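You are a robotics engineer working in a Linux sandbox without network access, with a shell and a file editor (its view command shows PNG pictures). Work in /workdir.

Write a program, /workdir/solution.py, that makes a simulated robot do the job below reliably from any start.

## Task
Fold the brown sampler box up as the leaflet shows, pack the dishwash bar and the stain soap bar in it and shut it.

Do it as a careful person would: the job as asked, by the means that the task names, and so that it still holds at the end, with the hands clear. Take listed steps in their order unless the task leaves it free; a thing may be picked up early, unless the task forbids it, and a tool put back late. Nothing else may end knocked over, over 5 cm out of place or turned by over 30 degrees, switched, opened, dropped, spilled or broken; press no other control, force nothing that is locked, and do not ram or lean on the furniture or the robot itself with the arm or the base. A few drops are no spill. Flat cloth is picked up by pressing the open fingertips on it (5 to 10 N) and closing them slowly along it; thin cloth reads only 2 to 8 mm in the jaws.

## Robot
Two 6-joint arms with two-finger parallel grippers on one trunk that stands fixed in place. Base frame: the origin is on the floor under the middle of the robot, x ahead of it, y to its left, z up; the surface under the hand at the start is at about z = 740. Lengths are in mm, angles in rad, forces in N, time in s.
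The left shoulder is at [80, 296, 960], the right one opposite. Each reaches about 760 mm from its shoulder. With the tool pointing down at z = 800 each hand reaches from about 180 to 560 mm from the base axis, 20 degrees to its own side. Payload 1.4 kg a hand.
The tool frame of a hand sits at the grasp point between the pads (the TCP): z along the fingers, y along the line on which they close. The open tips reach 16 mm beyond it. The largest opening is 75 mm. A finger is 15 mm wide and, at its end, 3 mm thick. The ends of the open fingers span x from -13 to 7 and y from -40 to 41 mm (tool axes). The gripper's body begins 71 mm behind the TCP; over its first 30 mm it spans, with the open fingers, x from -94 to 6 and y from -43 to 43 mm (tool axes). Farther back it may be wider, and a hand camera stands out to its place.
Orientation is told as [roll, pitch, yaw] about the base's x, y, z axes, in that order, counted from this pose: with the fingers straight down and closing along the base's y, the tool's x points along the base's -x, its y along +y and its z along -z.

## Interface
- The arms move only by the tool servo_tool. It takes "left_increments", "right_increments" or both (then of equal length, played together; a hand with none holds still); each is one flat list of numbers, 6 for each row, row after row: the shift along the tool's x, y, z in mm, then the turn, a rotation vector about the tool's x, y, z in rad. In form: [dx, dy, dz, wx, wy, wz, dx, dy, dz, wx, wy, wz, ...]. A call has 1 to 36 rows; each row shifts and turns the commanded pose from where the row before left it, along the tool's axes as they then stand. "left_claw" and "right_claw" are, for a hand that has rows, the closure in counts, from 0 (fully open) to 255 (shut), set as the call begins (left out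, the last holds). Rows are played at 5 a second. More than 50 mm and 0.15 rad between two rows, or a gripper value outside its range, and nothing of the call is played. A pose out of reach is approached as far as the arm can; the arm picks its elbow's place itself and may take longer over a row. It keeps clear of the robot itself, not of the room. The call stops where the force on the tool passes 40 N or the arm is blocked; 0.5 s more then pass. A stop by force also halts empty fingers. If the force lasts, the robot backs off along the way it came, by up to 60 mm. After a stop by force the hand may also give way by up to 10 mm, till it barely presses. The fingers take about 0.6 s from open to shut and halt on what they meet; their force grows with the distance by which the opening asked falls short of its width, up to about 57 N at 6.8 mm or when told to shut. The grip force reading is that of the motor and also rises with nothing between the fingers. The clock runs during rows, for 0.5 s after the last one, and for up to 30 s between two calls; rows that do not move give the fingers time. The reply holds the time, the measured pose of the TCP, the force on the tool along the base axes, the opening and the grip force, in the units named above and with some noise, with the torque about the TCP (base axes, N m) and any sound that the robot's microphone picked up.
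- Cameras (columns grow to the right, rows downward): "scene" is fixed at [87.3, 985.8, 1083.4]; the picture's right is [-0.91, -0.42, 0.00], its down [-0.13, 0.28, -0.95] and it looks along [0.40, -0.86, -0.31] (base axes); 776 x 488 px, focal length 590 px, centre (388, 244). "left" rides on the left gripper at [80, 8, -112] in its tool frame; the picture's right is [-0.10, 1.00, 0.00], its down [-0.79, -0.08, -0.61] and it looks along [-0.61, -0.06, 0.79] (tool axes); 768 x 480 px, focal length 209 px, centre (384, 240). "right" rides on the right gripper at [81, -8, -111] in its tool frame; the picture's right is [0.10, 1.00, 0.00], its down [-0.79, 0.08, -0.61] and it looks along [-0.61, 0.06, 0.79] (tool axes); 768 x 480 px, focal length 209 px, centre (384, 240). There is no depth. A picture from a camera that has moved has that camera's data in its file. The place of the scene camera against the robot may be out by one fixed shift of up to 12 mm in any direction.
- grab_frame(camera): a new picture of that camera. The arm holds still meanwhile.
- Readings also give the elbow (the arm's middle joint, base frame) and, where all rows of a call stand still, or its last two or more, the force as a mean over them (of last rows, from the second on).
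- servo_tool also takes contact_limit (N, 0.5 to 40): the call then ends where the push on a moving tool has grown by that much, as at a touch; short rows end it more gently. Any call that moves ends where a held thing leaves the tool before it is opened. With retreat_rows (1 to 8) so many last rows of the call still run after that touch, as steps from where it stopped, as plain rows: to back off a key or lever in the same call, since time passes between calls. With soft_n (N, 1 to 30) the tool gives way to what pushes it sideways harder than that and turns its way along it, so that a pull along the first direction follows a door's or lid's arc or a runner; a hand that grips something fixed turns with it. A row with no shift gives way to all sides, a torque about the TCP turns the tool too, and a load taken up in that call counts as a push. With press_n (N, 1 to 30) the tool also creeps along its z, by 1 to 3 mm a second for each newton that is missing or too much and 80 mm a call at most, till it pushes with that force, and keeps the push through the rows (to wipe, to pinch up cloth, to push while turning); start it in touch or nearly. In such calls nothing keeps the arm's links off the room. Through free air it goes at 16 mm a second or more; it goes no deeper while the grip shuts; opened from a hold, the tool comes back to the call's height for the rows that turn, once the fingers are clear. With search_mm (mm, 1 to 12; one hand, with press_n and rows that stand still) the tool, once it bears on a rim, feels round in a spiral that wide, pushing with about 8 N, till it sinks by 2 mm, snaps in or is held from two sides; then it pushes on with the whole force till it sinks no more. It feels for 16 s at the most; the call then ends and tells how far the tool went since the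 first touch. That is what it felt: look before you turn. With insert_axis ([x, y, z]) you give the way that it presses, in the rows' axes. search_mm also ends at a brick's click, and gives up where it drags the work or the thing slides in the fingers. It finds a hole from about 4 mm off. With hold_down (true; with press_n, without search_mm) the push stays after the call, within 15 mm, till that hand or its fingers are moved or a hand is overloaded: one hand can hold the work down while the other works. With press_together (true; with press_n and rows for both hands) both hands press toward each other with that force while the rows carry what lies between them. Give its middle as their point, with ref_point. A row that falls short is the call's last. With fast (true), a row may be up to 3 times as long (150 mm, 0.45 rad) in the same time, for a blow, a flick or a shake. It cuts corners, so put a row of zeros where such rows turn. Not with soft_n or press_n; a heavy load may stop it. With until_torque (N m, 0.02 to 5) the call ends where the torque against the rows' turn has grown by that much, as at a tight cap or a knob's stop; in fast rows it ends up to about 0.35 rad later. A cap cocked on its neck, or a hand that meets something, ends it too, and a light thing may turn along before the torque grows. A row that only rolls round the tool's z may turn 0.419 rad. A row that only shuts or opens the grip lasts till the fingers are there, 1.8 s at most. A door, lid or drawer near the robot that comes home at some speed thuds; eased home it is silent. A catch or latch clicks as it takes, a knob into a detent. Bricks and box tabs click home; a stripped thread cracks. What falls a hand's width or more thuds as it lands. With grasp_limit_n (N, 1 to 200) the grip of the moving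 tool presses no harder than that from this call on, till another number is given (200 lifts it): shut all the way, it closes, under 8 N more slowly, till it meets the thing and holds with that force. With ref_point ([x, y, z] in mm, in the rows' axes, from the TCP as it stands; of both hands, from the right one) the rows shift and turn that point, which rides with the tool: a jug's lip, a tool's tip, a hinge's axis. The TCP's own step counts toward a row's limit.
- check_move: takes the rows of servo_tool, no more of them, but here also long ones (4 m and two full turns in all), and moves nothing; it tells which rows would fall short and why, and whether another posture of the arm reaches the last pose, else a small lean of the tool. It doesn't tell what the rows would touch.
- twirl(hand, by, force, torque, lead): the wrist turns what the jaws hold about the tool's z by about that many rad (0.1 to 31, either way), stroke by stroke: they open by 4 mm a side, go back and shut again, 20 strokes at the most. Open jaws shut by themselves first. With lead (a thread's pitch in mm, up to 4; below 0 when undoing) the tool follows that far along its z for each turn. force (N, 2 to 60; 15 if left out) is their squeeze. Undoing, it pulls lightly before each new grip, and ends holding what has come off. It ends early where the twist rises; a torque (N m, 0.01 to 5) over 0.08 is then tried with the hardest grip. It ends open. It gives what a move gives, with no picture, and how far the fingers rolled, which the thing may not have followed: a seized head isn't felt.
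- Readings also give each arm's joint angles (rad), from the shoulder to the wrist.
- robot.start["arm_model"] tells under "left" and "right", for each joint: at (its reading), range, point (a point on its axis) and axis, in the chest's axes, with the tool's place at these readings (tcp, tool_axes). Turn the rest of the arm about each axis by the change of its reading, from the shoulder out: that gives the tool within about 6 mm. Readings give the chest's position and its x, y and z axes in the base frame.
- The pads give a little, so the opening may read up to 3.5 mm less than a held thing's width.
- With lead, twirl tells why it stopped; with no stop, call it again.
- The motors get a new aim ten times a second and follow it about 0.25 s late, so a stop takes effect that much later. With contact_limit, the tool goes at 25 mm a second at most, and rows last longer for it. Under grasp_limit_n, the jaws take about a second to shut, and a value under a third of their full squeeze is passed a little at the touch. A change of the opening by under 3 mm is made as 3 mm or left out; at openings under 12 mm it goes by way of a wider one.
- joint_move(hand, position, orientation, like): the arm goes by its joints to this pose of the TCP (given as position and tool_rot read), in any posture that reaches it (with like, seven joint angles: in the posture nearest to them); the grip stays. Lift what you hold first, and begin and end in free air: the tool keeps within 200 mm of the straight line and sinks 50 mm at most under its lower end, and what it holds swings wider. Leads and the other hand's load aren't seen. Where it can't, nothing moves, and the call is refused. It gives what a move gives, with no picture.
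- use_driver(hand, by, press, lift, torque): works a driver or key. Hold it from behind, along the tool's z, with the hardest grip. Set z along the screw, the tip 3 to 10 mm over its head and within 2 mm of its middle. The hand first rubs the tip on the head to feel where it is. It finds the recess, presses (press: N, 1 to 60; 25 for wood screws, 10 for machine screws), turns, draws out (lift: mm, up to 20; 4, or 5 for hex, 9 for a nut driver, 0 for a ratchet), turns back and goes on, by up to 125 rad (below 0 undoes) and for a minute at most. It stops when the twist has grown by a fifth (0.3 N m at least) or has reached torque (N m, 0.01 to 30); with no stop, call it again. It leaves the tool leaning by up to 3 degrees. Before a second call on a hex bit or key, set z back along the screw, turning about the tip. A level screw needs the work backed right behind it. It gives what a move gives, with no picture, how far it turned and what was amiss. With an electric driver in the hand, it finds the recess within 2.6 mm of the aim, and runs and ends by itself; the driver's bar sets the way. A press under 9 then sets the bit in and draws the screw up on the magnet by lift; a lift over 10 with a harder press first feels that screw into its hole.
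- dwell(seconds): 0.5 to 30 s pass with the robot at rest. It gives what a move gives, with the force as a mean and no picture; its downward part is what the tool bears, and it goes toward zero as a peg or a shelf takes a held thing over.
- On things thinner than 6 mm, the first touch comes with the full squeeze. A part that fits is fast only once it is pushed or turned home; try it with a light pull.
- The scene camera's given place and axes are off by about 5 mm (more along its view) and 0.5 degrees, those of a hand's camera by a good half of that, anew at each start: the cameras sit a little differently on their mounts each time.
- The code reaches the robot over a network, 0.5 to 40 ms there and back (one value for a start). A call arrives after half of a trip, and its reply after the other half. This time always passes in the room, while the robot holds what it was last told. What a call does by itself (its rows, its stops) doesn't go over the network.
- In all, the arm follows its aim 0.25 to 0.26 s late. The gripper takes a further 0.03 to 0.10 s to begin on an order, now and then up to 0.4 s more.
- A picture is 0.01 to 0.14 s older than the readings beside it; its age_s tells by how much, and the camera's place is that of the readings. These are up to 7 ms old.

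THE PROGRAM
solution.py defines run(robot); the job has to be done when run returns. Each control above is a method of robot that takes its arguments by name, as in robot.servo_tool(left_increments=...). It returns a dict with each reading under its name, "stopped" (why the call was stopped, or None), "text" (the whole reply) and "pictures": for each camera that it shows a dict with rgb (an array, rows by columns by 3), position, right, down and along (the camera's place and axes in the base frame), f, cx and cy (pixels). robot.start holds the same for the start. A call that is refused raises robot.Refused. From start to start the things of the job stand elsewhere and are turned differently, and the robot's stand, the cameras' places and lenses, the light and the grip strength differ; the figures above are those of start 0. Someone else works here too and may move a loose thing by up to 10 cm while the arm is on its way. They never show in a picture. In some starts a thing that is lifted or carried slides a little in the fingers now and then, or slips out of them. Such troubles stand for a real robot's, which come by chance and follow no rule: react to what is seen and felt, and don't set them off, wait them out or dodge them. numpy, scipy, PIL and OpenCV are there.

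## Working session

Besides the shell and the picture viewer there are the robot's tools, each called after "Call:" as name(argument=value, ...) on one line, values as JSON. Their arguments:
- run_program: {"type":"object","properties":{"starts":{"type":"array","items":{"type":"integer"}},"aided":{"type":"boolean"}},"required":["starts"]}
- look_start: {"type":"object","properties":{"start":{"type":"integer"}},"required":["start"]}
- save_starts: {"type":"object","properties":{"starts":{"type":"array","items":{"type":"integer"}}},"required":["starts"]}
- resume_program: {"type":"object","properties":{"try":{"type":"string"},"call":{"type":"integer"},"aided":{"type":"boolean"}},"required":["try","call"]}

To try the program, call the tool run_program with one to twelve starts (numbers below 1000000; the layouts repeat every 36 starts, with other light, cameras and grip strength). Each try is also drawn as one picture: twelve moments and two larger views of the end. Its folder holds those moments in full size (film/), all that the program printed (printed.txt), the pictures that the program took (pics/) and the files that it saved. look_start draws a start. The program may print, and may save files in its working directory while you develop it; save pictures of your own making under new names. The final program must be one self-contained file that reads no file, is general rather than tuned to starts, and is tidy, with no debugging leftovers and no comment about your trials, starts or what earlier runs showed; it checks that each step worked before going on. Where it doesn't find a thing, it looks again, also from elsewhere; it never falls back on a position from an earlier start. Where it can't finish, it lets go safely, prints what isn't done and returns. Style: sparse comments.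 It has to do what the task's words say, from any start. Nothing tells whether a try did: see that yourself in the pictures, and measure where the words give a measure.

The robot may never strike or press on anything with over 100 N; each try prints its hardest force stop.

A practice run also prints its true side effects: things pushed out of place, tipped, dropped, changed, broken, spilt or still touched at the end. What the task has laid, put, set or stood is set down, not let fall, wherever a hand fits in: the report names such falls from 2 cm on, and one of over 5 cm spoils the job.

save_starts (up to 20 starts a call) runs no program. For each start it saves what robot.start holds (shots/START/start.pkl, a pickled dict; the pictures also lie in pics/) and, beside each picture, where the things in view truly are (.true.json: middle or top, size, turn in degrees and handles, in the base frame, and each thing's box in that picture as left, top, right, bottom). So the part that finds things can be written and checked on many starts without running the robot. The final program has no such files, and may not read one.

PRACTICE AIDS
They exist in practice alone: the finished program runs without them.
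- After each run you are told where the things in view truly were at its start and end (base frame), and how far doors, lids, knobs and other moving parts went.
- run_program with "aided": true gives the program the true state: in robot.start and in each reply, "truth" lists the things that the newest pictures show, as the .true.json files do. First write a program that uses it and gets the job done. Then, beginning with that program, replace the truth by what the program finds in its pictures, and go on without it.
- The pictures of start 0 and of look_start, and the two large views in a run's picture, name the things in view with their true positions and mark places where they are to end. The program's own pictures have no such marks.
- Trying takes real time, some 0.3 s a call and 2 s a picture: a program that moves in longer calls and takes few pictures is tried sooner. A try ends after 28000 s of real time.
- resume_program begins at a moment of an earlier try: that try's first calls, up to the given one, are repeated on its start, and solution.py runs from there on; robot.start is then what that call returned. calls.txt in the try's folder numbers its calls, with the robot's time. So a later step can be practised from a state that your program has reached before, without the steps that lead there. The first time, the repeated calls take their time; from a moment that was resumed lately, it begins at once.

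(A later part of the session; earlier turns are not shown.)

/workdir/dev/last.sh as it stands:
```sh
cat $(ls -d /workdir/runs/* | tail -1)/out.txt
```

Call:
run_program(starts=[13], aided=true)

```text
start 13: the program ran to its end; ended at 214 s after 96 calls; force stops 1, the hardest at 40 N; side effects: none; picture: runs/019_start13/film.png
truly, at the start (base frame, mm): brown sampler box middle [452.0, 91.0, 741.0], turned 4.0 degrees; dishwash bar middle [325.0, -253.0, 749.0], turned 169.0 degrees; brown sampler box inside top [452.0, 93.0, 743.0], turned 4.0 degrees; stain soap bar middle [450.0, -267.0, 749.0], turned 138.0 degrees; brown sampler box left lid wing middle [331.0, 302.0, 741.0], turned to 0.0 degrees (shut 90.0, open 0.0); brown sampler box inner wall middle [466.0, -84.0, 741.0], turned to 0.0 degrees (shut 90.0, open 0.0); brown sampler box left front ear middle [346.0, -25.0, 741.0], turned to -0.0 degrees (shut 90.0, open 0.0); brown sampler box lid flap middle [428.0, 407.0, 741.0], turned to 0.0 degrees (shut 90.0, open 0.0); brown sampler box wall top middle [463.0, -52.0, 741.0], turned to -0.0 degrees (shut 90.0, open 0.0); brown sampler box lid middle [436.0, 307.0, 741.0], turned to 0.0 degrees (shut 90.0, open 0.0); brown sampler box front wall middle [461.0, -20.0, 741.0], turned to -0.0 degrees (shut 90.0, open 0.0); brown sampler box left back ear middle [329.0, 189.0, 741.0], turned to 0.0 degrees (shut 90.0, open 0.0); brown sampler box left side middle [337.0, 82.0, 741.0], turned to -0.0 degrees (shut 90.0, open 0.0); brown sampler box back wall middle [444.0, 201.0, 741.0], turned to -0.0 degrees (shut 90.0, open 0.0); brown sampler box right lid wing middle [539.0, 318.0, 741.0], turned to 0.0 degrees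 (shut 90.0, open 0.0); brown sampler box right front ear middle [576.0, -7.0, 741.0], turned to -0.0 degrees (shut 90.0, open 0.0)
truly, at the end (base frame, mm): brown sampler box middle [378.0, 114.0, 741.0], turned 7.0 degrees; dishwash bar middle [325.0, -253.0, 749.0], turned 169.0 degrees; brown sampler box inside top [378.0, 115.0, 743.0], turned 7.0 degrees; stain soap bar middle [450.0, -267.0, 749.0], turned 138.0 degrees; brown sampler box front wall middle [391.0, 4.0, 742.0], turned to 0.1 degrees (shut 90.0, open 0.0); brown sampler box wall top middle [395.0, -29.0, 742.0], turned to -0.0 degrees (shut 90.0, open 0.0); brown sampler box right front ear middle [503.0, 20.0, 753.0], turned to -0.0 degrees (shut 90.0, open 0.0); brown sampler box right side middle [490.0, 127.0, 753.0], turned to 23.3 degrees (shut 90.0, open 0.0); brown sampler box inner wall middle [399.0, -60.0, 742.0], turned to -0.0 degrees (shut 90.0, open 0.0); brown sampler box left front ear middle [278.0, -7.0, 752.0], turned to 0.1 degrees (shut 90.0, open 0.0); brown sampler box left side middle [265.0, 100.0, 752.0], turned to 21.5 degrees (shut 90.0, open 0.0); brown sampler box back wall middle [365.0, 224.0, 742.0], turned to 0.0 degrees (shut 90.0, open 0.0); brown sampler box lid middle [352.0, 328.0, 742.0], turned to -0.0 degrees (shut 90.0, open 0.0); brown sampler box left back ear middle [252.0, 207.0, 752.0], turned to 0.1 degrees (shut 90.0, open 0.0); brown sampler box left lid wing middle [248.0, 319.0, 742.0], turned to 0.1 degrees (shut 90.0, open 0.0); brown sampler box right back ear middle [477.0, 234.0, 754.0], turned to 1.3 degrees (shut 90.0, open 0.0)
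truly, parts that move: brown sampler box left lid wing turns from 90 (shut) to 0 (open) degrees: 0 at the start, 0 to 0.1 on the way, 0.1 at the end; brown sampler box inner wall turns from 90 (shut) to 0 (open) degrees: 0 at the start, 0 to 0 on the way, -0 at the end; brown sampler box left front ear turns from 90 (shut) to 0 (open) degrees: -0 at the start, -0 to 0.1 on the way, 0.1 at the end; brown sampler box lid flap turns from 90 (shut) to 0 (open) degrees: 0 at the start, 0 to 0 on the way, 0 at the end; brown sampler box wall top turns from 90 (shut) to 0 (open) degrees: -0 at the start, -0 to -0 on the way, -0 at the end; brown sampler box lid turns from 90 (shut) to 0 (open) degrees: 0 at the start, -0.2 to 0 on the way, -0 at the end; brown sampler box front wall turns from 90 (shut) to 0 (open) degrees: -0 at the start, -0 to 0.4 on the way, 0.1 at the end; brown sampler box left back ear turns from 90 (shut) to 0 (open) degrees: 0 at the start, 0 to 0.1 on the way, 0.1 at the end
```

```bash
cd /workdir; sh dev/last.sh
```

```text
right side  | r-2 a0 w67 g10 f20,-3 in-10 | r30 a21 w59 g0 f20,0 in-11 set 12.8 [ 2. -1.]
right side  | r-2 a13 w69 g10 f18,-3 in-12 | r31 a45 w54 g2 f15,2 in-3 set 22.3 [-5. -1.]
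left side  | r-2 a0 w67 g9 f21,0 in-7 | r29 a13 w31 g0 f13,5 in-1 set 13.4 [-2. -1.]
left side  | r-2 a13 w66 g8 f14,-1 in-8 | r31 a45 w54 g10 f15,-0 in0 set 18.9 [12.  3.]
MARK sides pinched 85.0
hold     r t92 tip [ -6.2 -49.5   0.2] F [  8.8   5.9 -16.6] [ 1 -3 24] w0.0 g46 [389.0, 115.0, 741.0] 5.0 t0 risi=22 lesi=19 
touch    l t97 tip [97.2 40.3  8.9] F [ 2.5 -2.4  2.6] [12  1 -2] w75.0 g0 [389.0, 115.0, 741.0] 5.0 t0 risi=23 lesi=19 
push50   l t98 tip [83.3 40.1 29.5] F [ 2.5 -2.   6.9] [15  0 -7] w74.6 g0 [389.0, 115.0, 741.0] 6.0 t0 risi=48 lesi=19 
push85   l t99 tip [88.  46.6 45.1] F [-7.1 -9.6  7.3] [22  9 -5] w73.4 g0 [383.0, 116.0, 741.0] 8.0 t0 risi=22 lesi=19 
push125  l t100 tip [85.  50.4 49.6] F [-15.1 -17.9  -4.9] [28 22 13] w72.2 g0 [383.0, 116.0, 741.0] 8.0 t0 risi=22 lesi=19 
STOP stopped in row 3 (left hand): the force on the tool passed its limit at 40 N (the rea
last     l t102 tip [97.4 51.7 55. ] F [ 0.  -0.3 -0.8] [-1  7  5] w74.5 g0 [383.0, 116.0, 741.0] 8.0 t0 risi=22 lesi=19 
off      l t115 tip [66.1 34.9 83.5] F [-28.1  10.5   5.4] [ 0  0 -3] w72.0 g0 [382.0, 116.0, 741.0] 8.0 t0 risi=22 lesi=19 
touch    l t120 tip [-103.    32.5   22.2] F [ 37.3  -3.  -40.2] [-2  0 -4] w75.0 g0 [384.0, 117.0, 741.0] 7.0 t0 lesi=21 risi=22 
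push50   l t121 tip [-94.7  28.   48.1] F [ 27.7  -1.5 -28.6] [-1 -1 -3] w75.0 g0 [393.0, 119.0, 741.0] 3.0 t0 lesi=22 risi=22 
push85   l t122 tip [-50.5  28.3  57.8] F [ 27.9  -4.8 -10.4] [-4  1  1] w75.0 g0 [393.0, 119.0, 741.0] 3.0 t0 lesi=22 risi=22 
push125  l t124 tip [-24.4  31.8  43.9] F [17.6 -0.7 -8.1] [-8  3  8] w74.6 g0 [393.0, 118.0, 741.0] 3.0 t0 lesi=22 risi=22 
last     l t125 tip [-20.4  27.3  35.6] F [ 26.6  -4.8 -18. ] [-12   7  24] w74.3 g0 [394.0, 117.0, 741.0] 3.0 t0 lesi=22 risi=22 
dwelt    l t186 tip [-17.5  27.6  36.3] F [ 20.2  -2.6 -17.2] [-8  6 23] w74.5 g0 [394.0, 114.0, 741.0] 3.0 t0 lesi=22 risi=22 
off      l t187 tip [-88.6  32.3  93. ] F [-0.8  7.9 -1.3] [ 1  0 -3] w75.0 g0 [394.0, 114.0, 741.0] 3.0 t0 lesi=22 risi=22 
MARK sides up 187.4
ear40    l t193 tip [ 98.3 126.9  18.6] F [-9.9  4.3  8. ] [ 8  2 -2] w75.0 g0 [394.0, 114.0, 741.0] 3.0 t0 ribaea=2 lesi=22 risi=22 
ear100   l t194 tip [97.2 91.1 19.9] F [-3.8  1.8  8.4] [11  3 -2] w75.0 g0 [391.0, 114.0, 741.0] 4.0 t0 ribaea=2 risi=29 lesi=22 
ear140   l t196 tip [97.  81.  20.1] F [28.2 -6.   5.2] [-4  7  3] w75.0 g0 [393.0, 112.0, 741.0] 1.0 t0 ribaea=3 risi=27 lesi=22 
squeeze  l t198 tip [118.8  80.   28.3] F [ 6.8 -8.7  1.8] [ 9 13  8] w15.8 g24 [387.0, 109.0, 741.0] 0.0 t0 ribaea=4 risi=39 lesi=22 
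off      l t200 tip [104.6  95.2  77.7] F [-41.    9.9   4.3] [ 1  0 -3] w75.0 g0 [378.0, 113.0, 741.0] 7.0 t0 ribaea=1 risi=23 lesi=22 
SHORT ["left hand out of reach, approached as far as the arm can: row 9 (row 9: the arm would meet the robot's body; short by 5.0 mm and 0.0 rad)"]
SHORT ["left hand out of reach, approached as far as the arm can: row 1 (row 1: the arm would meet the robot's body; short by 34.0 mm and 0.035 rad)"]
ear40    l t204 tip [-111.9  131.1   26. ] F [  4.6 -10.1 -10. ] [0 1 1] w75.0 g0 [378.0, 114.0, 741.0] 7.0 t0 risi=23 lesi=22 ribaea=1 
ear100   l t206 tip [-87.2  88.   25.6] F [  3.1 -10.6  -3.6] [-4  1  1] w75.0 g0 [378.0, 114.0, 741.0] 7.0 t0 lesi=22 risi=23 ribaea=1 
ear140   l t208 tip [-100.3   61.7   25.2] F [ 1.7 -5.  -1.9] [ 4 -1 -2] w75.0 g0 [378.0, 114.0, 741.0] 7.0 t0 lesi=22 risi=23 ribaea=1 
squeeze  l t209 tip [-82.7  45.2  26.8] F [ 5.3 -6.2 -4.7] [-4  2  2] w11.8 g0 [378.0, 114.0, 741.0] 7.0 t0 lesi=22 risi=23 ribaea=1 
off      l t211 tip [-79.7 104.1  85.2] F [22.5 -2.1  5.4] [-1 -1 -3] w74.8 g0 [378.0, 114.0, 741.0] 7.0 t0 risi=23 lesi=22 ribaea=1 
MARK back ears 214.1
```

```bash
cd /workdir; ls; ls dev; ls runs | tail -5; cat solution.py; wc -l dev/*.py
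```

```text
dev
pics
runs
shots
solution.py
start0
__pycache__
avg.py
cal.pkl
cal1.py
cal2.py
cal3.py
ctl.py
dry.py
geo.py
grip.py
last.sh
lay.py
leaf.png
model.py
ops.py
par13.pkl
reach.py
rect.py
rob.py
sheet0.png
sheet1.png
sheet2.png
st2.py
stiff.py
tab.py
v.png
015_start13
016_start13
017_start13
018_start13
019_start13
import sys; sys.path.insert(0,'/workdir/dev')
from ops import *
def main(R):
    h='left'
    drag(R,h,[0,65,3],[-85,30,0],-4); R.pic('scene')
    for n,out in (('right side',U),('left side',-U)):
        for k in range(4):
            if pinch(R,h,n,out*86.5+[0,30,0],out,V,58.5)>17: break
    R.mv(h,at([330,260,880],rpy(0,0,-1))); R.mark('sides pinched')
    hold(R,'right',-1,-50)
    M=rot(U,-20)@aim(-Z,V)
    off=push(R,h,U*86.5+V*45,U,M,'right side',under=6); R.r=R.robot.dwell(seconds=10); off()
    off=push(R,h,-U*86.5+V*45,-U,M,'left side',under=14); R.r=R.robot.dwell(seconds=30); R.r=R.robot.dwell(seconds=30); R.rep('dwelt',h); off()
    R.mark('sides up'); R.pic('scene')
    ear(R,h,1,1); ear(R,h,-1,1); R.pic('scene')
    R.mv(h,at([330,260,880],rpy(0,0,-1))); leave(R,'right'); R.mark('back ears')
run=wrap(main)
   27 dev/avg.py
   18 dev/cal1.py
   27 dev/cal2.py
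   29 dev/cal3.py
   52 dev/ctl.py
   28 dev/dry.py
   17 dev/geo.py
   13 dev/grip.py
   12 dev/lay.py
   93 dev/model.py
   63 dev/ops.py
   27 dev/reach.py
   12 dev/rect.py
  101 dev/rob.py
   10 dev/st2.py
   24 dev/stiff.py
   15 dev/tab.py
  568 total
```

```bash
cd /workdir; cat dev/rob.py dev/ctl.py dev/ops.py
```

```text
import pickle, numpy as np
from model import *
np.set_printoptions(precision=1,suppress=True,linewidth=200)
R0=np.diag([-1.,1.,-1.])
H=('left','right')
def pose(p,R):
    T=np.eye(4); T[:3,:3]=R; T[:3,3]=p; return T
def rpy(r,p,y): return Rot.from_euler('xyz',[r,p,y]).as_matrix()@R0
def read(r,h): return pose(r[h+'_position'],rpy(*r[h+'_tool_rot']))
def rv(R): return Rot.from_matrix(R).as_rotvec()
def diff(A,B): return np.r_[A[:3,3]-B[:3,3],rv(A[:3,:3]@B[:3,:3].T)]
J6=[0,1,3,4,5,6]
class Chain:
    def __init__(s,start,h):
        m=start['arm_model'][h]; C=pose(start['chest position'],np.array(start['chest axes']).T)
        s.at=np.array(m['at'])[J6]; s.rng=np.array(m['range'])[J6]
        s.pt=app(C,np.array(m['point'])[J6]); s.ax=np.array(m['axis'])[J6]@C[:3,:3].T; s.ax/=np.linalg.norm(s.ax,axis=1)[:,None]
        s.T0=C@pose(m['tcp'],Rot.from_matrix(np.array(m['tool_axes']).T).as_matrix())
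        s.K=[np.cross(np.eye(3),a) for a in s.ax]
    def fk(s,q,full=False):
        R=np.eye(3); t=np.zeros(3); P=[];A=[]
        for i in range(6):
            P.append(R@s.pt[i]+t); A.append(R@s.ax[i]); d=q[i]-s.at[i]
            Ri=np.eye(3)+np.sin(d)*s.K[i]+(1-np.cos(d))*s.K[i]@s.K[i]
            t=t+R@(s.pt[i]-Ri@s.pt[i]); R=R@Ri
        T=pose(t,R)@s.T0
        if not full: return T
        P=np.array(P);A=np.array(A)
        return T,np.r_[np.cross(A,T[:3,3]-P).T,A.T],P
    def ik(s,T,q,limit=True,n=40):
        q=np.array(q,float); W=np.array([1,1,1,200,200,200.])
        for _ in range(n):
            F,J,_=s.fk(q,True); e=diff(T,F)*W; J=J*W[:,None]
            if np.linalg.norm(e)<.02: break
            dq=np.linalg.solve(J.T@J+25*np.eye(6),J.T@e); q=q+dq/max(1,abs(dq).max()/.4)
            if limit: q=np.clip(q,s.rng[:,0],s.rng[:,1])
        return q,np.linalg.norm(e)
def interp(A,B,step,turn=.12,n=0):
    w=rv(A[:3,:3].T@B[:3,:3]); d=B[:3,3]-A[:3,3]
    n=n or int(max(1,np.ceil(np.linalg.norm(d)/step),np.ceil(np.linalg.norm(w)/turn)))
    return [pose(A[:3,3]+d*k/n,A[:3,:3]@Rot.from_rotvec(w*k/n).as_matrix()) for k in range(1,n+1)]
def rows(A,path):
    out=[]
    for B in path:
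        out+=list(A[:3,:3].T@(B[:3,3]-A[:3,3]))+list(rv(A[:3,:3].T@B[:3,:3])); A=B
    return [float(x) for x in out]
class Rob:
    def __init__(s,robot):
        s.robot=robot; s.r=robot.start; s.log=[('start',None,robot.start)]
        s.cmd={h:read(s.r,h) for h in H}
    def q(s,h): return np.array(s.r[h+'_joint angles'])[J6]
    def play(s,paths,claws={},**kw):
        n=max(map(len,paths.values())); paths={h:p+[p[-1]]*(n-len(p)) for h,p in paths.items()}
        for k in range(0,n,36):
            a={h+'_increments':rows(s.cmd[h],p[k:k+36]) for h,p in paths.items()}
            a.update({h+'_claw':c for h,c in claws.items()})
            s.r=s.robot.servo_tool(**a,**kw)
            for h,p in paths.items(): s.cmd[h]=p[k:k+36][-1]
            s.log.append(('move',dict(s.cmd),s.r))
            if s.r['stopped']:
                print('STOP',s.r['stopped'][:85])
                for h in H: s.cmd[h]=read(s.r,h)
                break
            if 'short by' in s.r['text']:
                print('SHORT',[l for l in s.r['text'].split('\n') if 'short by' in l])
                for h in paths: s.cmd[h]=read(s.r,h)
        return s.r
    def go(s,h,T,claw=None,step=35,hold=0,**kw):
        p=interp(s.cmd[h],T,step)
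        return s.play({h:p+[T]*hold},{} if claw is None else {h:claw},**kw)
    def pic(s,c):
        r=s.robot.grab_frame(camera=c); s.log.append(('pic',c,r)); return r['pictures'][c]
    def save(s): pickle.dump(s.log,open('log.pkl','wb'))
def aim(z,x):
    z=np.array(z,float); z/=np.linalg.norm(z); x=np.array(x,float); x=x-z*(x@z); x/=np.linalg.norm(x); return np.c_[x,np.cross(z,x),z]
def things(r):
    t=r['truth']; return {k['name'].replace('brown sampler box','').strip():k for k in (t['things'] if isinstance(t,dict) else t)}
def angs(r):
    th=things(r); b=th.get('',{})
    return f"{b.get('centre')} {b.get('yaw')} t{b.get('tilt')} "+' '.join(f"{''.join(w[:2] for w in n.split())}={t['now']:.0f}" for n,t in th.items() if abs(t.get('now',0))>.6)
class Cal(Rob):
    def __init__(s,robot,par,st0=None):
        super().__init__(robot); s.ch={h:Chain(st0 or robot.start,h) for h in H}; s.par=par
    def base(s,h):
        x=s.par[h]; c=s.ch[h].pt[0]
        return pose(c,np.eye(3))@se3(x[12:18]*[4,4,4,.01,.01,.01])@pose(-c,np.eye(3))
    def true(s,h): return s.base(h)@s.ch[h].fk(s.q(h)+s.par[h][:6]*.03)
    def tocmd(s,h,T):
        ch=s.ch[h]; o=s.par[h][:6]*.03
        q,e=ch.ik(np.linalg.inv(s.base(h))@T,s.q(h)+o,n=100)
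        if e>1: print('unreachable',h,T[:3,3],round(e,1),q)
        return ch.fk(q-o)
    def to(s,h,Ts,claw=None,step=35,hold=0,**kw):
        if not isinstance(Ts,list): Ts=[Ts]
        p=[];A=s.cmd[h]
        for T in Ts: T=s.tocmd(h,T); p+=interp(A,T,step); A=T
        return s.play({h:p+[A]*hold},{} if claw is None else {h:claw},**kw)
TIP=np.array([1,0,16.])
def at(p,R,tip=TIP): return pose(np.array(p,float)-R@tip,R)
def quiet():
    import sys; sys.stdout=open('out.txt','w',buffering=1)
from rob import *
KP=np.array([280,280,280,17,15,15.])
U,V,Z=np.eye(3)
def rot(ax,deg): return Rot.from_rotvec(np.radians(deg)*np.array(ax,float)).as_matrix()
def tip(side=0,w=0): return np.array([0,side*w/2,16.])
class Ctl(Cal):
    def __init__(s,robot,par,st0=None,resume=None):
        super().__init__(robot,par,st0)
        if resume:
            for k,c,r in pickle.load(open(f'/workdir/runs/{resume}/log.pkl','rb')):
                if k=='move' and r['time_s']<=robot.start['time_s']+.01: s.cmd=dict(c)
        s.goal={h:s.true(h) for h in H}; s.off={h:np.zeros(6) for h in H}
    def ik(s,h,T,q):
        o=s.par[h][:6]*.03; q,e=s.ch[h].ik(np.linalg.inv(s.base(h))@T,q+o,n=60)
        if e>1 and s.r['time_s']!=getattr(s,'ut',0): print('unreachable',h,T[:3,3],round(e,1),q); s.ut=s.r['time_s']
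        return q-o
    def qc(s,h): return s.ch[h].ik(s.cmd[h],s.q(h))[0]
    def lag(s,h): return s.qc(h)-s.q(h)
    def lean(s,h,q,F,p=TIP):
        T,J,_=s.ch[h].fk(q,True); F=np.array(F,float)
        return J.T@np.r_[F,np.cross(T[:3,:3]@p,F)]/1000/KP
    def force(s,h,p=TIP):
        T,J,_=s.ch[h].fk(s.q(h),True); w=np.linalg.solve(J.T,s.lag(h)*KP*1000)
        return np.r_[w[:3],(w[3:]-np.cross(T[:3,:3]@p,w[:3]))/1000]
    def plan(s,h,Ts,F=None,p=TIP,off=None,step=30,turn=.12,hold=0,n=0):
        if not isinstance(Ts,list): Ts=[Ts]
        path=[];A=s.goal[h]
        for T in Ts: path+=interp(A,T,step,turn,n); A=T
        q=s.q(h); qs=[]
        for T in path: q=s.ik(h,T,q); qs.append(q)
        o1=(np.zeros(6) if off is None else off)+(0 if F is None else s.lean(h,q,F,p))
        o0=s.qc(h)-s.ik(h,s.goal[h],s.q(h)); ch=s.ch[h]; out=[]; C=s.cmd[h]
            T=ch.fk(np.clip(q+o0+(o1-o0)*(k+1)/len(qs),ch.rng[:,0]+.003,ch.rng[:,1]-.003)); out+=interp(C,T,45,.14); C=T
        s.goal[h]=A; s.off[h]=o1
        return out+[C]*hold
    def mv(s,h,Ts,claw=None,grip=None,**k):
        r=s.play({h:s.plan(h,Ts,**k)},{} if claw is None else {h:claw},**({} if grip is None else {'grasp_limit_n':grip}))
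        if r['stopped']:
            for g in H: s.goal[g]=s.true(g)
        return r
    def err(s,h,p=TIP): return app(s.goal[h],p)-app(s.true(h),p)
    def settle(s,h,n=2,tol=.8):
        for _ in range(n):
            if np.linalg.norm(s.err(h))<tol and np.linalg.norm(diff(s.goal[h],s.true(h))[3:])<.008: break
            s.mv(h,s.goal[h],off=s.lag(h))
    def here(s,h): s.goal[h]=s.true(h)
    def box(s):
        th=things(s.r)['']; return se3(np.r_[th['centre'][:2],738,0,0,np.radians(th['yaw']+.2)])
    def rep(s,tag,h):
        B=s.box(); print(f"{tag:8s} {h[0]} t{s.r['time_s']:.0f} tip",app(np.linalg.inv(B)@s.true(h),TIP),'F',s.force(h)[:3],np.round(s.r[h+'_force']).astype(int),f"w{s.r[h+'_gripper_width']} g{s.r[h+'_grip_force']:.0f}",angs(s.r),s.r.get('sound') or '')
    def mark(s,tag): print('MARK',tag,s.r['time_s'])
from ctl import *
def up(T,d): return pose(T[:3,3]+[0,0,d],T[:3,:3])
def press(R,h,T,N,claw=255):
    R.mv(h,[up(T,70),up(T,8)],claw=claw); R.settle(h,1); R.mv(h,up(T,-2),step=5); R.here(h); R.mv(h,R.goal[h],F=[0,0,-N],n=2)
def leave(R,h,d=90):
    R.here(h); R.mv(h,[R.goal[h],up(R.goal[h],d)])
def drag(R,h,p,d,turn=0):
    T=R.box()@at(p,rpy(0,0,-.3)); press(R,h,T,6)
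    T=pose(T[:3,3]+d,rot(Z,turn)@T[:3,:3]); R.mv(h,T,F=[0,0,-6],step=12); R.mv(h,T,off=R.lag(h),n=2); leave(R,h)
def wrap(main,resume=None):
    def run(robot):
        quiet()
        R=Ctl(robot,pickle.load(open('/workdir/dev/par13.pkl','rb')),pickle.load(open('/workdir/shots/13/start.pkl','rb')),resume)
        try: main(R)
        finally: R.save()
    return run
def counts(w): return int(round(255*(1-w/75)))
def pinch(R,h,name,hinge,out,x,L,deg=34,N=19,F=13,Hh=2,bias=30):
    B=R.box(); ax=np.cross(out,Z); M0=aim(-Z,x); s=-np.sign(M0[:,1]@out); t0=-2.3; O=B[:3,:3]@out
    an=lambda:things(R.r)[name]['now']
    u0=69-L*np.cos(np.radians(an()))
    P=lambda u,z,d,w:B@at(hinge-out*u+Z*z,rot(ax,d)@M0,tip(s,w))
    R.mv(h,[P(u0,55,t0,75),P(u0,11+L*np.sin(np.radians(an())),t0,75)],claw=0); R.settle(h)
    R.mv(h,P(u0,1,t0,75),step=6); R.here(h)
    R.mv(h,R.goal[h],F=-Z*N,p=tip(s,bias),n=2)
    R.mv(h,R.goal[h],off=R.off[h],hold=4,claw=255,grip=F)
    def rep():
        w=R.r[h+'_gripper_width']; L=np.linalg.inv(R.box())@R.true(h); a=app(L,tip(s,w))
        return f" | r{np.degrees(np.arcsin(L[:3,2]@out)):.0f} a{an():.0f} w{w:.0f} g{R.r[h+'_grip_force']:.0f} f{R.r[h+'_force'][2]:.0f},{R.r[h+'_force']@O:.0f} in{(a-hinge)@out:.0f}"
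    txt=rep(); w=R.r[h+'_gripper_width']; G=R.true(h); c=app(G,tip(s,w+6)); A=B[:3,:3]@ax; R.here(h)
    Q=lambda d:pose(c,np.eye(3))@pose([0,0,0],rot(A,d))@pose(-c,np.eye(3))@G
    R.mv(h,Q(8),F=-Z*N-O*Hh,p=tip(s,w),n=2)
    R.mv(h,[Q(d) for d in np.linspace(8,deg,5)[1:]],F=-Z*N-O*Hh*2,p=tip(s,w),turn=.14); txt+=rep()
    R.mv(h,up(Q(deg*.6),4),F=-Z*1); R.mv(h,up(Q(deg*.5),10),claw=0,n=2); R.mv(h,P(u0,60,0,75)); print(name,txt,f'set {an():.1f}',R.box()[:2,3]-B[:2,3])
    return an()
def push(R,h,hinge,out,M,name,L=58.5,last=146,under=10,N=13):
    B=R.box(); ax=np.cross(out,Z); s=np.sign(M[:,1]@out); a0=things(R.r)[name]['now']; O=B[:3,:3]@out; p0=tip(s,75)+[7,0,0]
    def P(d,dl=0,dz=0):
        t=np.radians(d); c=np.interp(d,[a0,60,90],[min(18,L*np.sin(np.radians(a0))-2),17,16]); k=np.interp(d,[60,100],[under,0])
        p=out*(L*np.cos(t)+1.5*np.sin(t)-c*np.tan(np.radians(k)))+Z*(L*np.sin(t)-c) if d<=90 else rot(ax,d)@(out*(L-16)-Z*1.5)
        return B@at(hinge+1.5*Z+p-out*dl+Z*dz,rot(ax,-k)@M,p0)
    R.mv(h,[P(a0,-10,55),P(a0,-10,2)],claw=0); R.settle(h)
    R.mv(h,P(a0),F=-O*6,p=p0,n=3); R.rep('touch',h)
    for ds,f in (([(a0+50)/2,50],(6,0)),([65,85],(6,0)),([105,125],(6,4))):
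        R.mv(h,[P(d) for d in ds],n=2,F=-O*f[0]-Z*f[1],p=p0); R.rep(f'push{ds[-1]}',h)
    R.mv(h,P(last),n=3,F=-O*3-Z*8,p=p0); R.rep('last',h)
    return lambda:(R.mv(h,[P(d) for d in (130,110,90)]+[P(90,-18),P(90,-18,45)]),R.rep('off',h))
def hold(R,h,sv,v,N=22,u=0):
    press(R,h,R.box()@at([u,v,3],rot(U,-35*sv)@aim(-Z,sv*V),TIP+[6,0,0]),N); R.rep('hold',h)
def ear(R,h,su,sv,tilt=22,w=12):
    B=R.box(); M=rot(U,-tilt*sv)@aim(-Z,sv*V); s=-np.sign(M[:,1]@U*su); hg=np.array([su*86.5,sv*78.2,0]); zt=26
    pts=np.array([[x,s*(37.5+y),16-d] for d,xs,t in ((0,(7,-8),3),(35,(7,-32),11)) for x in xs for y in (0,t)])@M.T
    p0=tip(s,75); rel=pts-M@p0
    def P(e,gap=0,dz=0,r=44):
        t=np.radians(e); d=sv*V*np.cos(t)-su*U*np.sin(t); n=su*U*np.cos(t)+sv*V*np.sin(t)
        k=rel@n; wt=np.exp(-(k-k.min())/2); c=wt@rel/wt.sum()
        return B@at(hg+d*(r-c@d)+n*(1.5+gap-k.min())+Z*(zt+dz),M,p0)
    R.mv(h,[P(-10,12,60),P(-10,12)],claw=0); R.settle(h,1)
    for es in ((0,20,40),(60,80,100),(120,140)):
        R.mv(h,[P(e,-4) for e in es],n=2); R.rep(f'ear{es[-1]}',h)
    C=B@at(hg-sv*V*33-su*U*3+Z*zt,M,tip())
    R.mv(h,C,claw=counts(w),grip=200,n=4,hold=1); R.rep('squeeze',h)
    R.mv(h,[P(140),P(115),P(90,8),P(90,8,60)],claw=0,n=2); R.rep('off',h)
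```

```bash
cd /workdir; cat dev/model.py; cat dev/dry.py; cat dev/last.sh
```

```text
import numpy as np, cv2
from scipy.spatial.transform import Rotation as Rot
HALF=1.5
def mirror(p): return [(-u,v) for u,v in p][::-1]
def flip(p): return [(u,-v) for u,v in p][::-1]
def sym(p): return p+mirror(p)
EAR=[(90,78.2),(143.7,78.2),(143.7,118),(134.5,138.5),(90,138.5)]
WING=[(82,143.5),(86,144),(92,146.2),(103,152.3),(115.5,165.3),(124.5,180),(133.3,202),(133.3,268.5),(82,288)]
SIDE=[(86.5,-78.2),(145,-78.2),(145,78.2),(86.5,78.2)]
PANELS={
 'base':(None,None,None,sym([(86.5,-81.5),(86.5,81.5)])),
 'sideR':('base',(86.5,0),(0,-1),SIDE),
 'sideL':('base',(-86.5,0),(0,1),mirror(SIDE)),
 'bearR':('sideR',(0,78.2),(1,0),EAR),
 'bearL':('sideL',(0,78.2),(1,0),mirror(EAR)),
 'fearR':('sideR',(0,-78.2),(-1,0),flip(EAR)),
 'fearL':('sideL',(0,-78.2),(-1,0),flip(mirror(EAR))),
 'front':('base',(0,-81.5),(-1,0),sym([(88,-139.7),(88,-81.5)])),
 'top':('front',(0,-139.7),(-1,0),sym([(85,-146.4),(85,-139.7)])),
 'inner':('top',(0,-146.4),(-1,0),sym([(30,-203.5),(32,-207),(63,-207),(65,-203.5),(82,-203.5),(85,-146.4)])),
 'back':('base',(0,81.5),(1,0),sym([(88,81.5),(88,139.5)])),
 'lid':('back',(0,139.5),(1,0),sym([(82,139.5),(82,292.6)])),
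 'wingR':('lid',(82,0),(0,-1),WING),
 'wingL':('lid',(-82,0),(0,1),mirror(WING)),
 'flap':('lid',(0,292.6),(1,0),sym([(79.5,292.6),(66.7,342.8)])),
}
NAMES=list(PANELS)
def frames(ang):
    F={}
    for n,(par,piv,ax,_) in PANELS.items():
        if par is None: F[n]=np.eye(4); continue
        T=np.eye(4); T[:3,:3]=Rot.from_rotvec(np.r_[ax,0]*np.radians(ang.get(n,0.))).as_matrix()
        q=np.r_[piv,0]; T[:3,3]=q-T[:3,:3]@q
        F[n]=F[par]@T
    return F
def inside(poly,q):
    poly=np.asarray(poly,float); a=poly; b=np.roll(poly,-1,0)
    x=q[:,0,None]; y=q[:,1,None]
    c=((a[:,1]>y)!=(b[:,1]>y))&(x<(b[:,0]-a[:,0])*(y-a[:,1])/(b[:,1]-a[:,1]+1e-12)+a[:,0])
    return c.sum(1)%2==1
def outline(step=6):
    P=[];N=[]
    for n,(_,_,_,poly) in PANELS.items():
        poly=np.array(poly,float)
        for a,b in zip(poly,np.roll(poly,-1,0)):
            L=np.linalg.norm(b-a); k=max(1,int(L/step)); t=(b-a)/L
            if L<5: continue
            for s in (np.arange(k)+.5)/k: P.append(a+(b-a)*s); N.append([t[1],-t[0]])
    P=np.array(P);N=np.array(N)
    free=np.ones(len(P),bool)
    for n,(_,_,_,poly) in PANELS.items(): free&=~inside(poly,P+3*N)
    return P[free],N[free]
def cardness(rgb):
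    f=cv2.GaussianBlur(rgb.astype('f4'),(0,0),.7)
    return (f[...,0]-f[...,1])/(f.sum(2)+40)
def cam_of(p):
    R=np.array([p['right'],p['down'],p['along']],float).T
    U,_,Vt=np.linalg.svd(R); T=np.eye(4); T[:3,:3]=U@Vt; T[:3,3]=p['position']; return T
def proj(p,Q): return Q[:,:2]/Q[:,2:]*p['f']+[p['cx']-.5,p['cy']-.5]
def samp(im,xy): 
    return cv2.remap(im,xy[...,0].astype('f4'),xy[...,1].astype('f4'),cv2.INTER_LINEAR,borderMode=cv2.BORDER_REPLICATE)
def se3(x):
    T=np.eye(4); T[:3,:3]=Rot.from_rotvec(x[3:]).as_matrix(); T[:3,3]=x[:3]; return T
def app(T,P): return P@T[:3,:3].T+T[:3,3]
def fit_flat(p,T,radii=(30,24,16,10,6,4,3,3)):
    """T: box->camera"""
    P,N=outline(); c=cardness(p['rgb']); H,W=c.shape
    lum=cv2.GaussianBlur(p['rgb'].astype('f4').mean(2),(0,0),.7)
    T0=T.copy(); x=np.zeros(6); sg=np.array([15,15,15,.08,.08,.08])
    for rad in radii:
        T=se3(x)@T0; eye=np.linalg.inv(T)[:3,3]
        z=np.where(((eye[:2]-P)*N).sum(1)>0,-HALF,HALF)
        P3=np.c_[P,z]; Q=app(T,P3); ok=Q[:,2]>30
        a=proj(p,Q); t=proj(p,app(T,P3+np.c_[-N[:,1],N[:,0],0*z]))-a; t/=np.linalg.norm(t,axis=1)[:,None]
        n=np.c_[t[:,1],-t[:,0]]; n*=np.sign(((proj(p,app(T,P3+np.c_[N,0*z]))-a)*n).sum(1))[:,None]
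        ok&=(a[:,0]>3)&(a[:,0]<W-4)&(a[:,1]>3)&(a[:,1]<H-4)
        s=np.arange(-rad-2,rad+2.1,.5)
        xy=a[:,None]+s[None,:,None]*n[:,None]
        v=sum(samp(c,xy+k*t[:,None]) for k in (-2,0,2))/3; l=samp(lum,xy)
        g=v[:,:-4]-v[:,4:]; g[np.minimum(l[:,4:],999)<45]=0; sc=s[2:-2]
        k=np.clip(np.argmax(g*np.exp(-.5*(sc/(1.5*rad))**2),1),1,len(sc)-2); i=np.arange(len(k))
        d=sc[k]+.25*np.clip((g[i,k-1]-g[i,k+1])/(g[i,k-1]-2*g[i,k]+g[i,k+1]-1e-9),-2,2)
        ok&=g[i,k]>.025
        tg=(a+d[:,None]*n)[ok]; no=n[ok]; Pk=P3[ok]
        for it in range(4):
            f=lambda x:((proj(p,app(se3(x)@T0,Pk))-tg)*no).sum(1)
            r=f(x); J=np.array([(f(x+e*1e-3)-r)/1e-3 for e in np.diag(sg)]).T
            w=1/(1+(r/(rad/4))**2)/(rad/3)**2
            x=x-sg*np.linalg.solve(J.T@(J*w[:,None])+np.eye(6),J.T@(w*r)+x/sg)
    return se3(x)@T0,int((abs(r)<1).sum()),float(np.median(abs(r)))
def box_truth(things):
    th={t['name']:t for t in things}; b=th['brown sampler box']; y=np.radians(b['yaw'])
    T=se3(np.r_[b['centre'][:2],741.5,0,0,y]); return T
import sys,runpy,os,json; sys.path.insert(0,'/workdir/dev')
from rob import *
class Fake:
    class Refused(Exception): pass
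    def __init__(s,n):
        s.start=pickle.load(open(f'/workdir/shots/{n}/start.pkl','rb'))
        s.start['truth']=sum([json.load(open(f'/workdir/shots/{n}/pics/000_{c}.true.json'))['things'] for c in ('scene','left','right')],[])
        s.start['truth']+=[dict(name='brown sampler box '+n,now=0.,centre=[0,0,0]) for n in ('right side','left side','lid','lid flap','inner wall','wall top','front wall','back wall','left lid wing','right lid wing','left front ear','right front ear','left back ear','right back ear')]
        for t in s.start['truth']:
            if t['name']=='brown sampler box' and len(sys.argv)>2: t['centre']=[float(sys.argv[2]),float(sys.argv[3]),741]; t['yaw']=float(sys.argv[4])
        s.r=dict(s.start); s.ch={h:Chain(s.start,h) for h in H}; s.T={h:read(s.r,h) for h in H}; s.q={h:s.ch[h].at for h in H}
    def servo_tool(s,**k):
        s.r=dict(s.r); s.r['text']=''
        for h in H:
            rw=np.reshape(k.get(h+'_increments',[]),(-1,6)); assert len(rw)<=36
            for x in rw:
                assert np.linalg.norm(x[:3])<=50 and np.linalg.norm(x[3:])<=.15,x
                s.T[h]=s.T[h]@se3(x); s.q[h],e=s.ch[h].ik(s.T[h],s.q[h])
                if e>1: s.r['text']+=f'short by {h} {e:.0f} {s.q[h]}\n'; s.T[h]=s.ch[h].fk(s.q[h]); break
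            s.r[h+'_position']=list(s.T[h][:3,3]); s.r[h+'_tool_rot']=list(Rot.from_matrix(s.T[h][:3,:3]@R0).as_euler('xyz'))
            s.r[h+'_joint angles']=list(np.insert(s.q[h],2,0)); s.r[h+'_grip_force']=10
        return s.r
    def check_move(s,**k): return s.r
    def dwell(s,**k): return s.r
    def grab_frame(s,**k): return s.start
os.makedirs('/tmp/dry',exist_ok=True); os.chdir('/tmp/dry')
runpy.run_path('/workdir/solution.py')['run'](Fake(sys.argv[1]))
os.system("grep -E 'unreach|SHORT' out.txt | cut -c1-150 | head; echo dry ok")
cat $(ls -d /workdir/runs/* | tail -1)/out.txt
```

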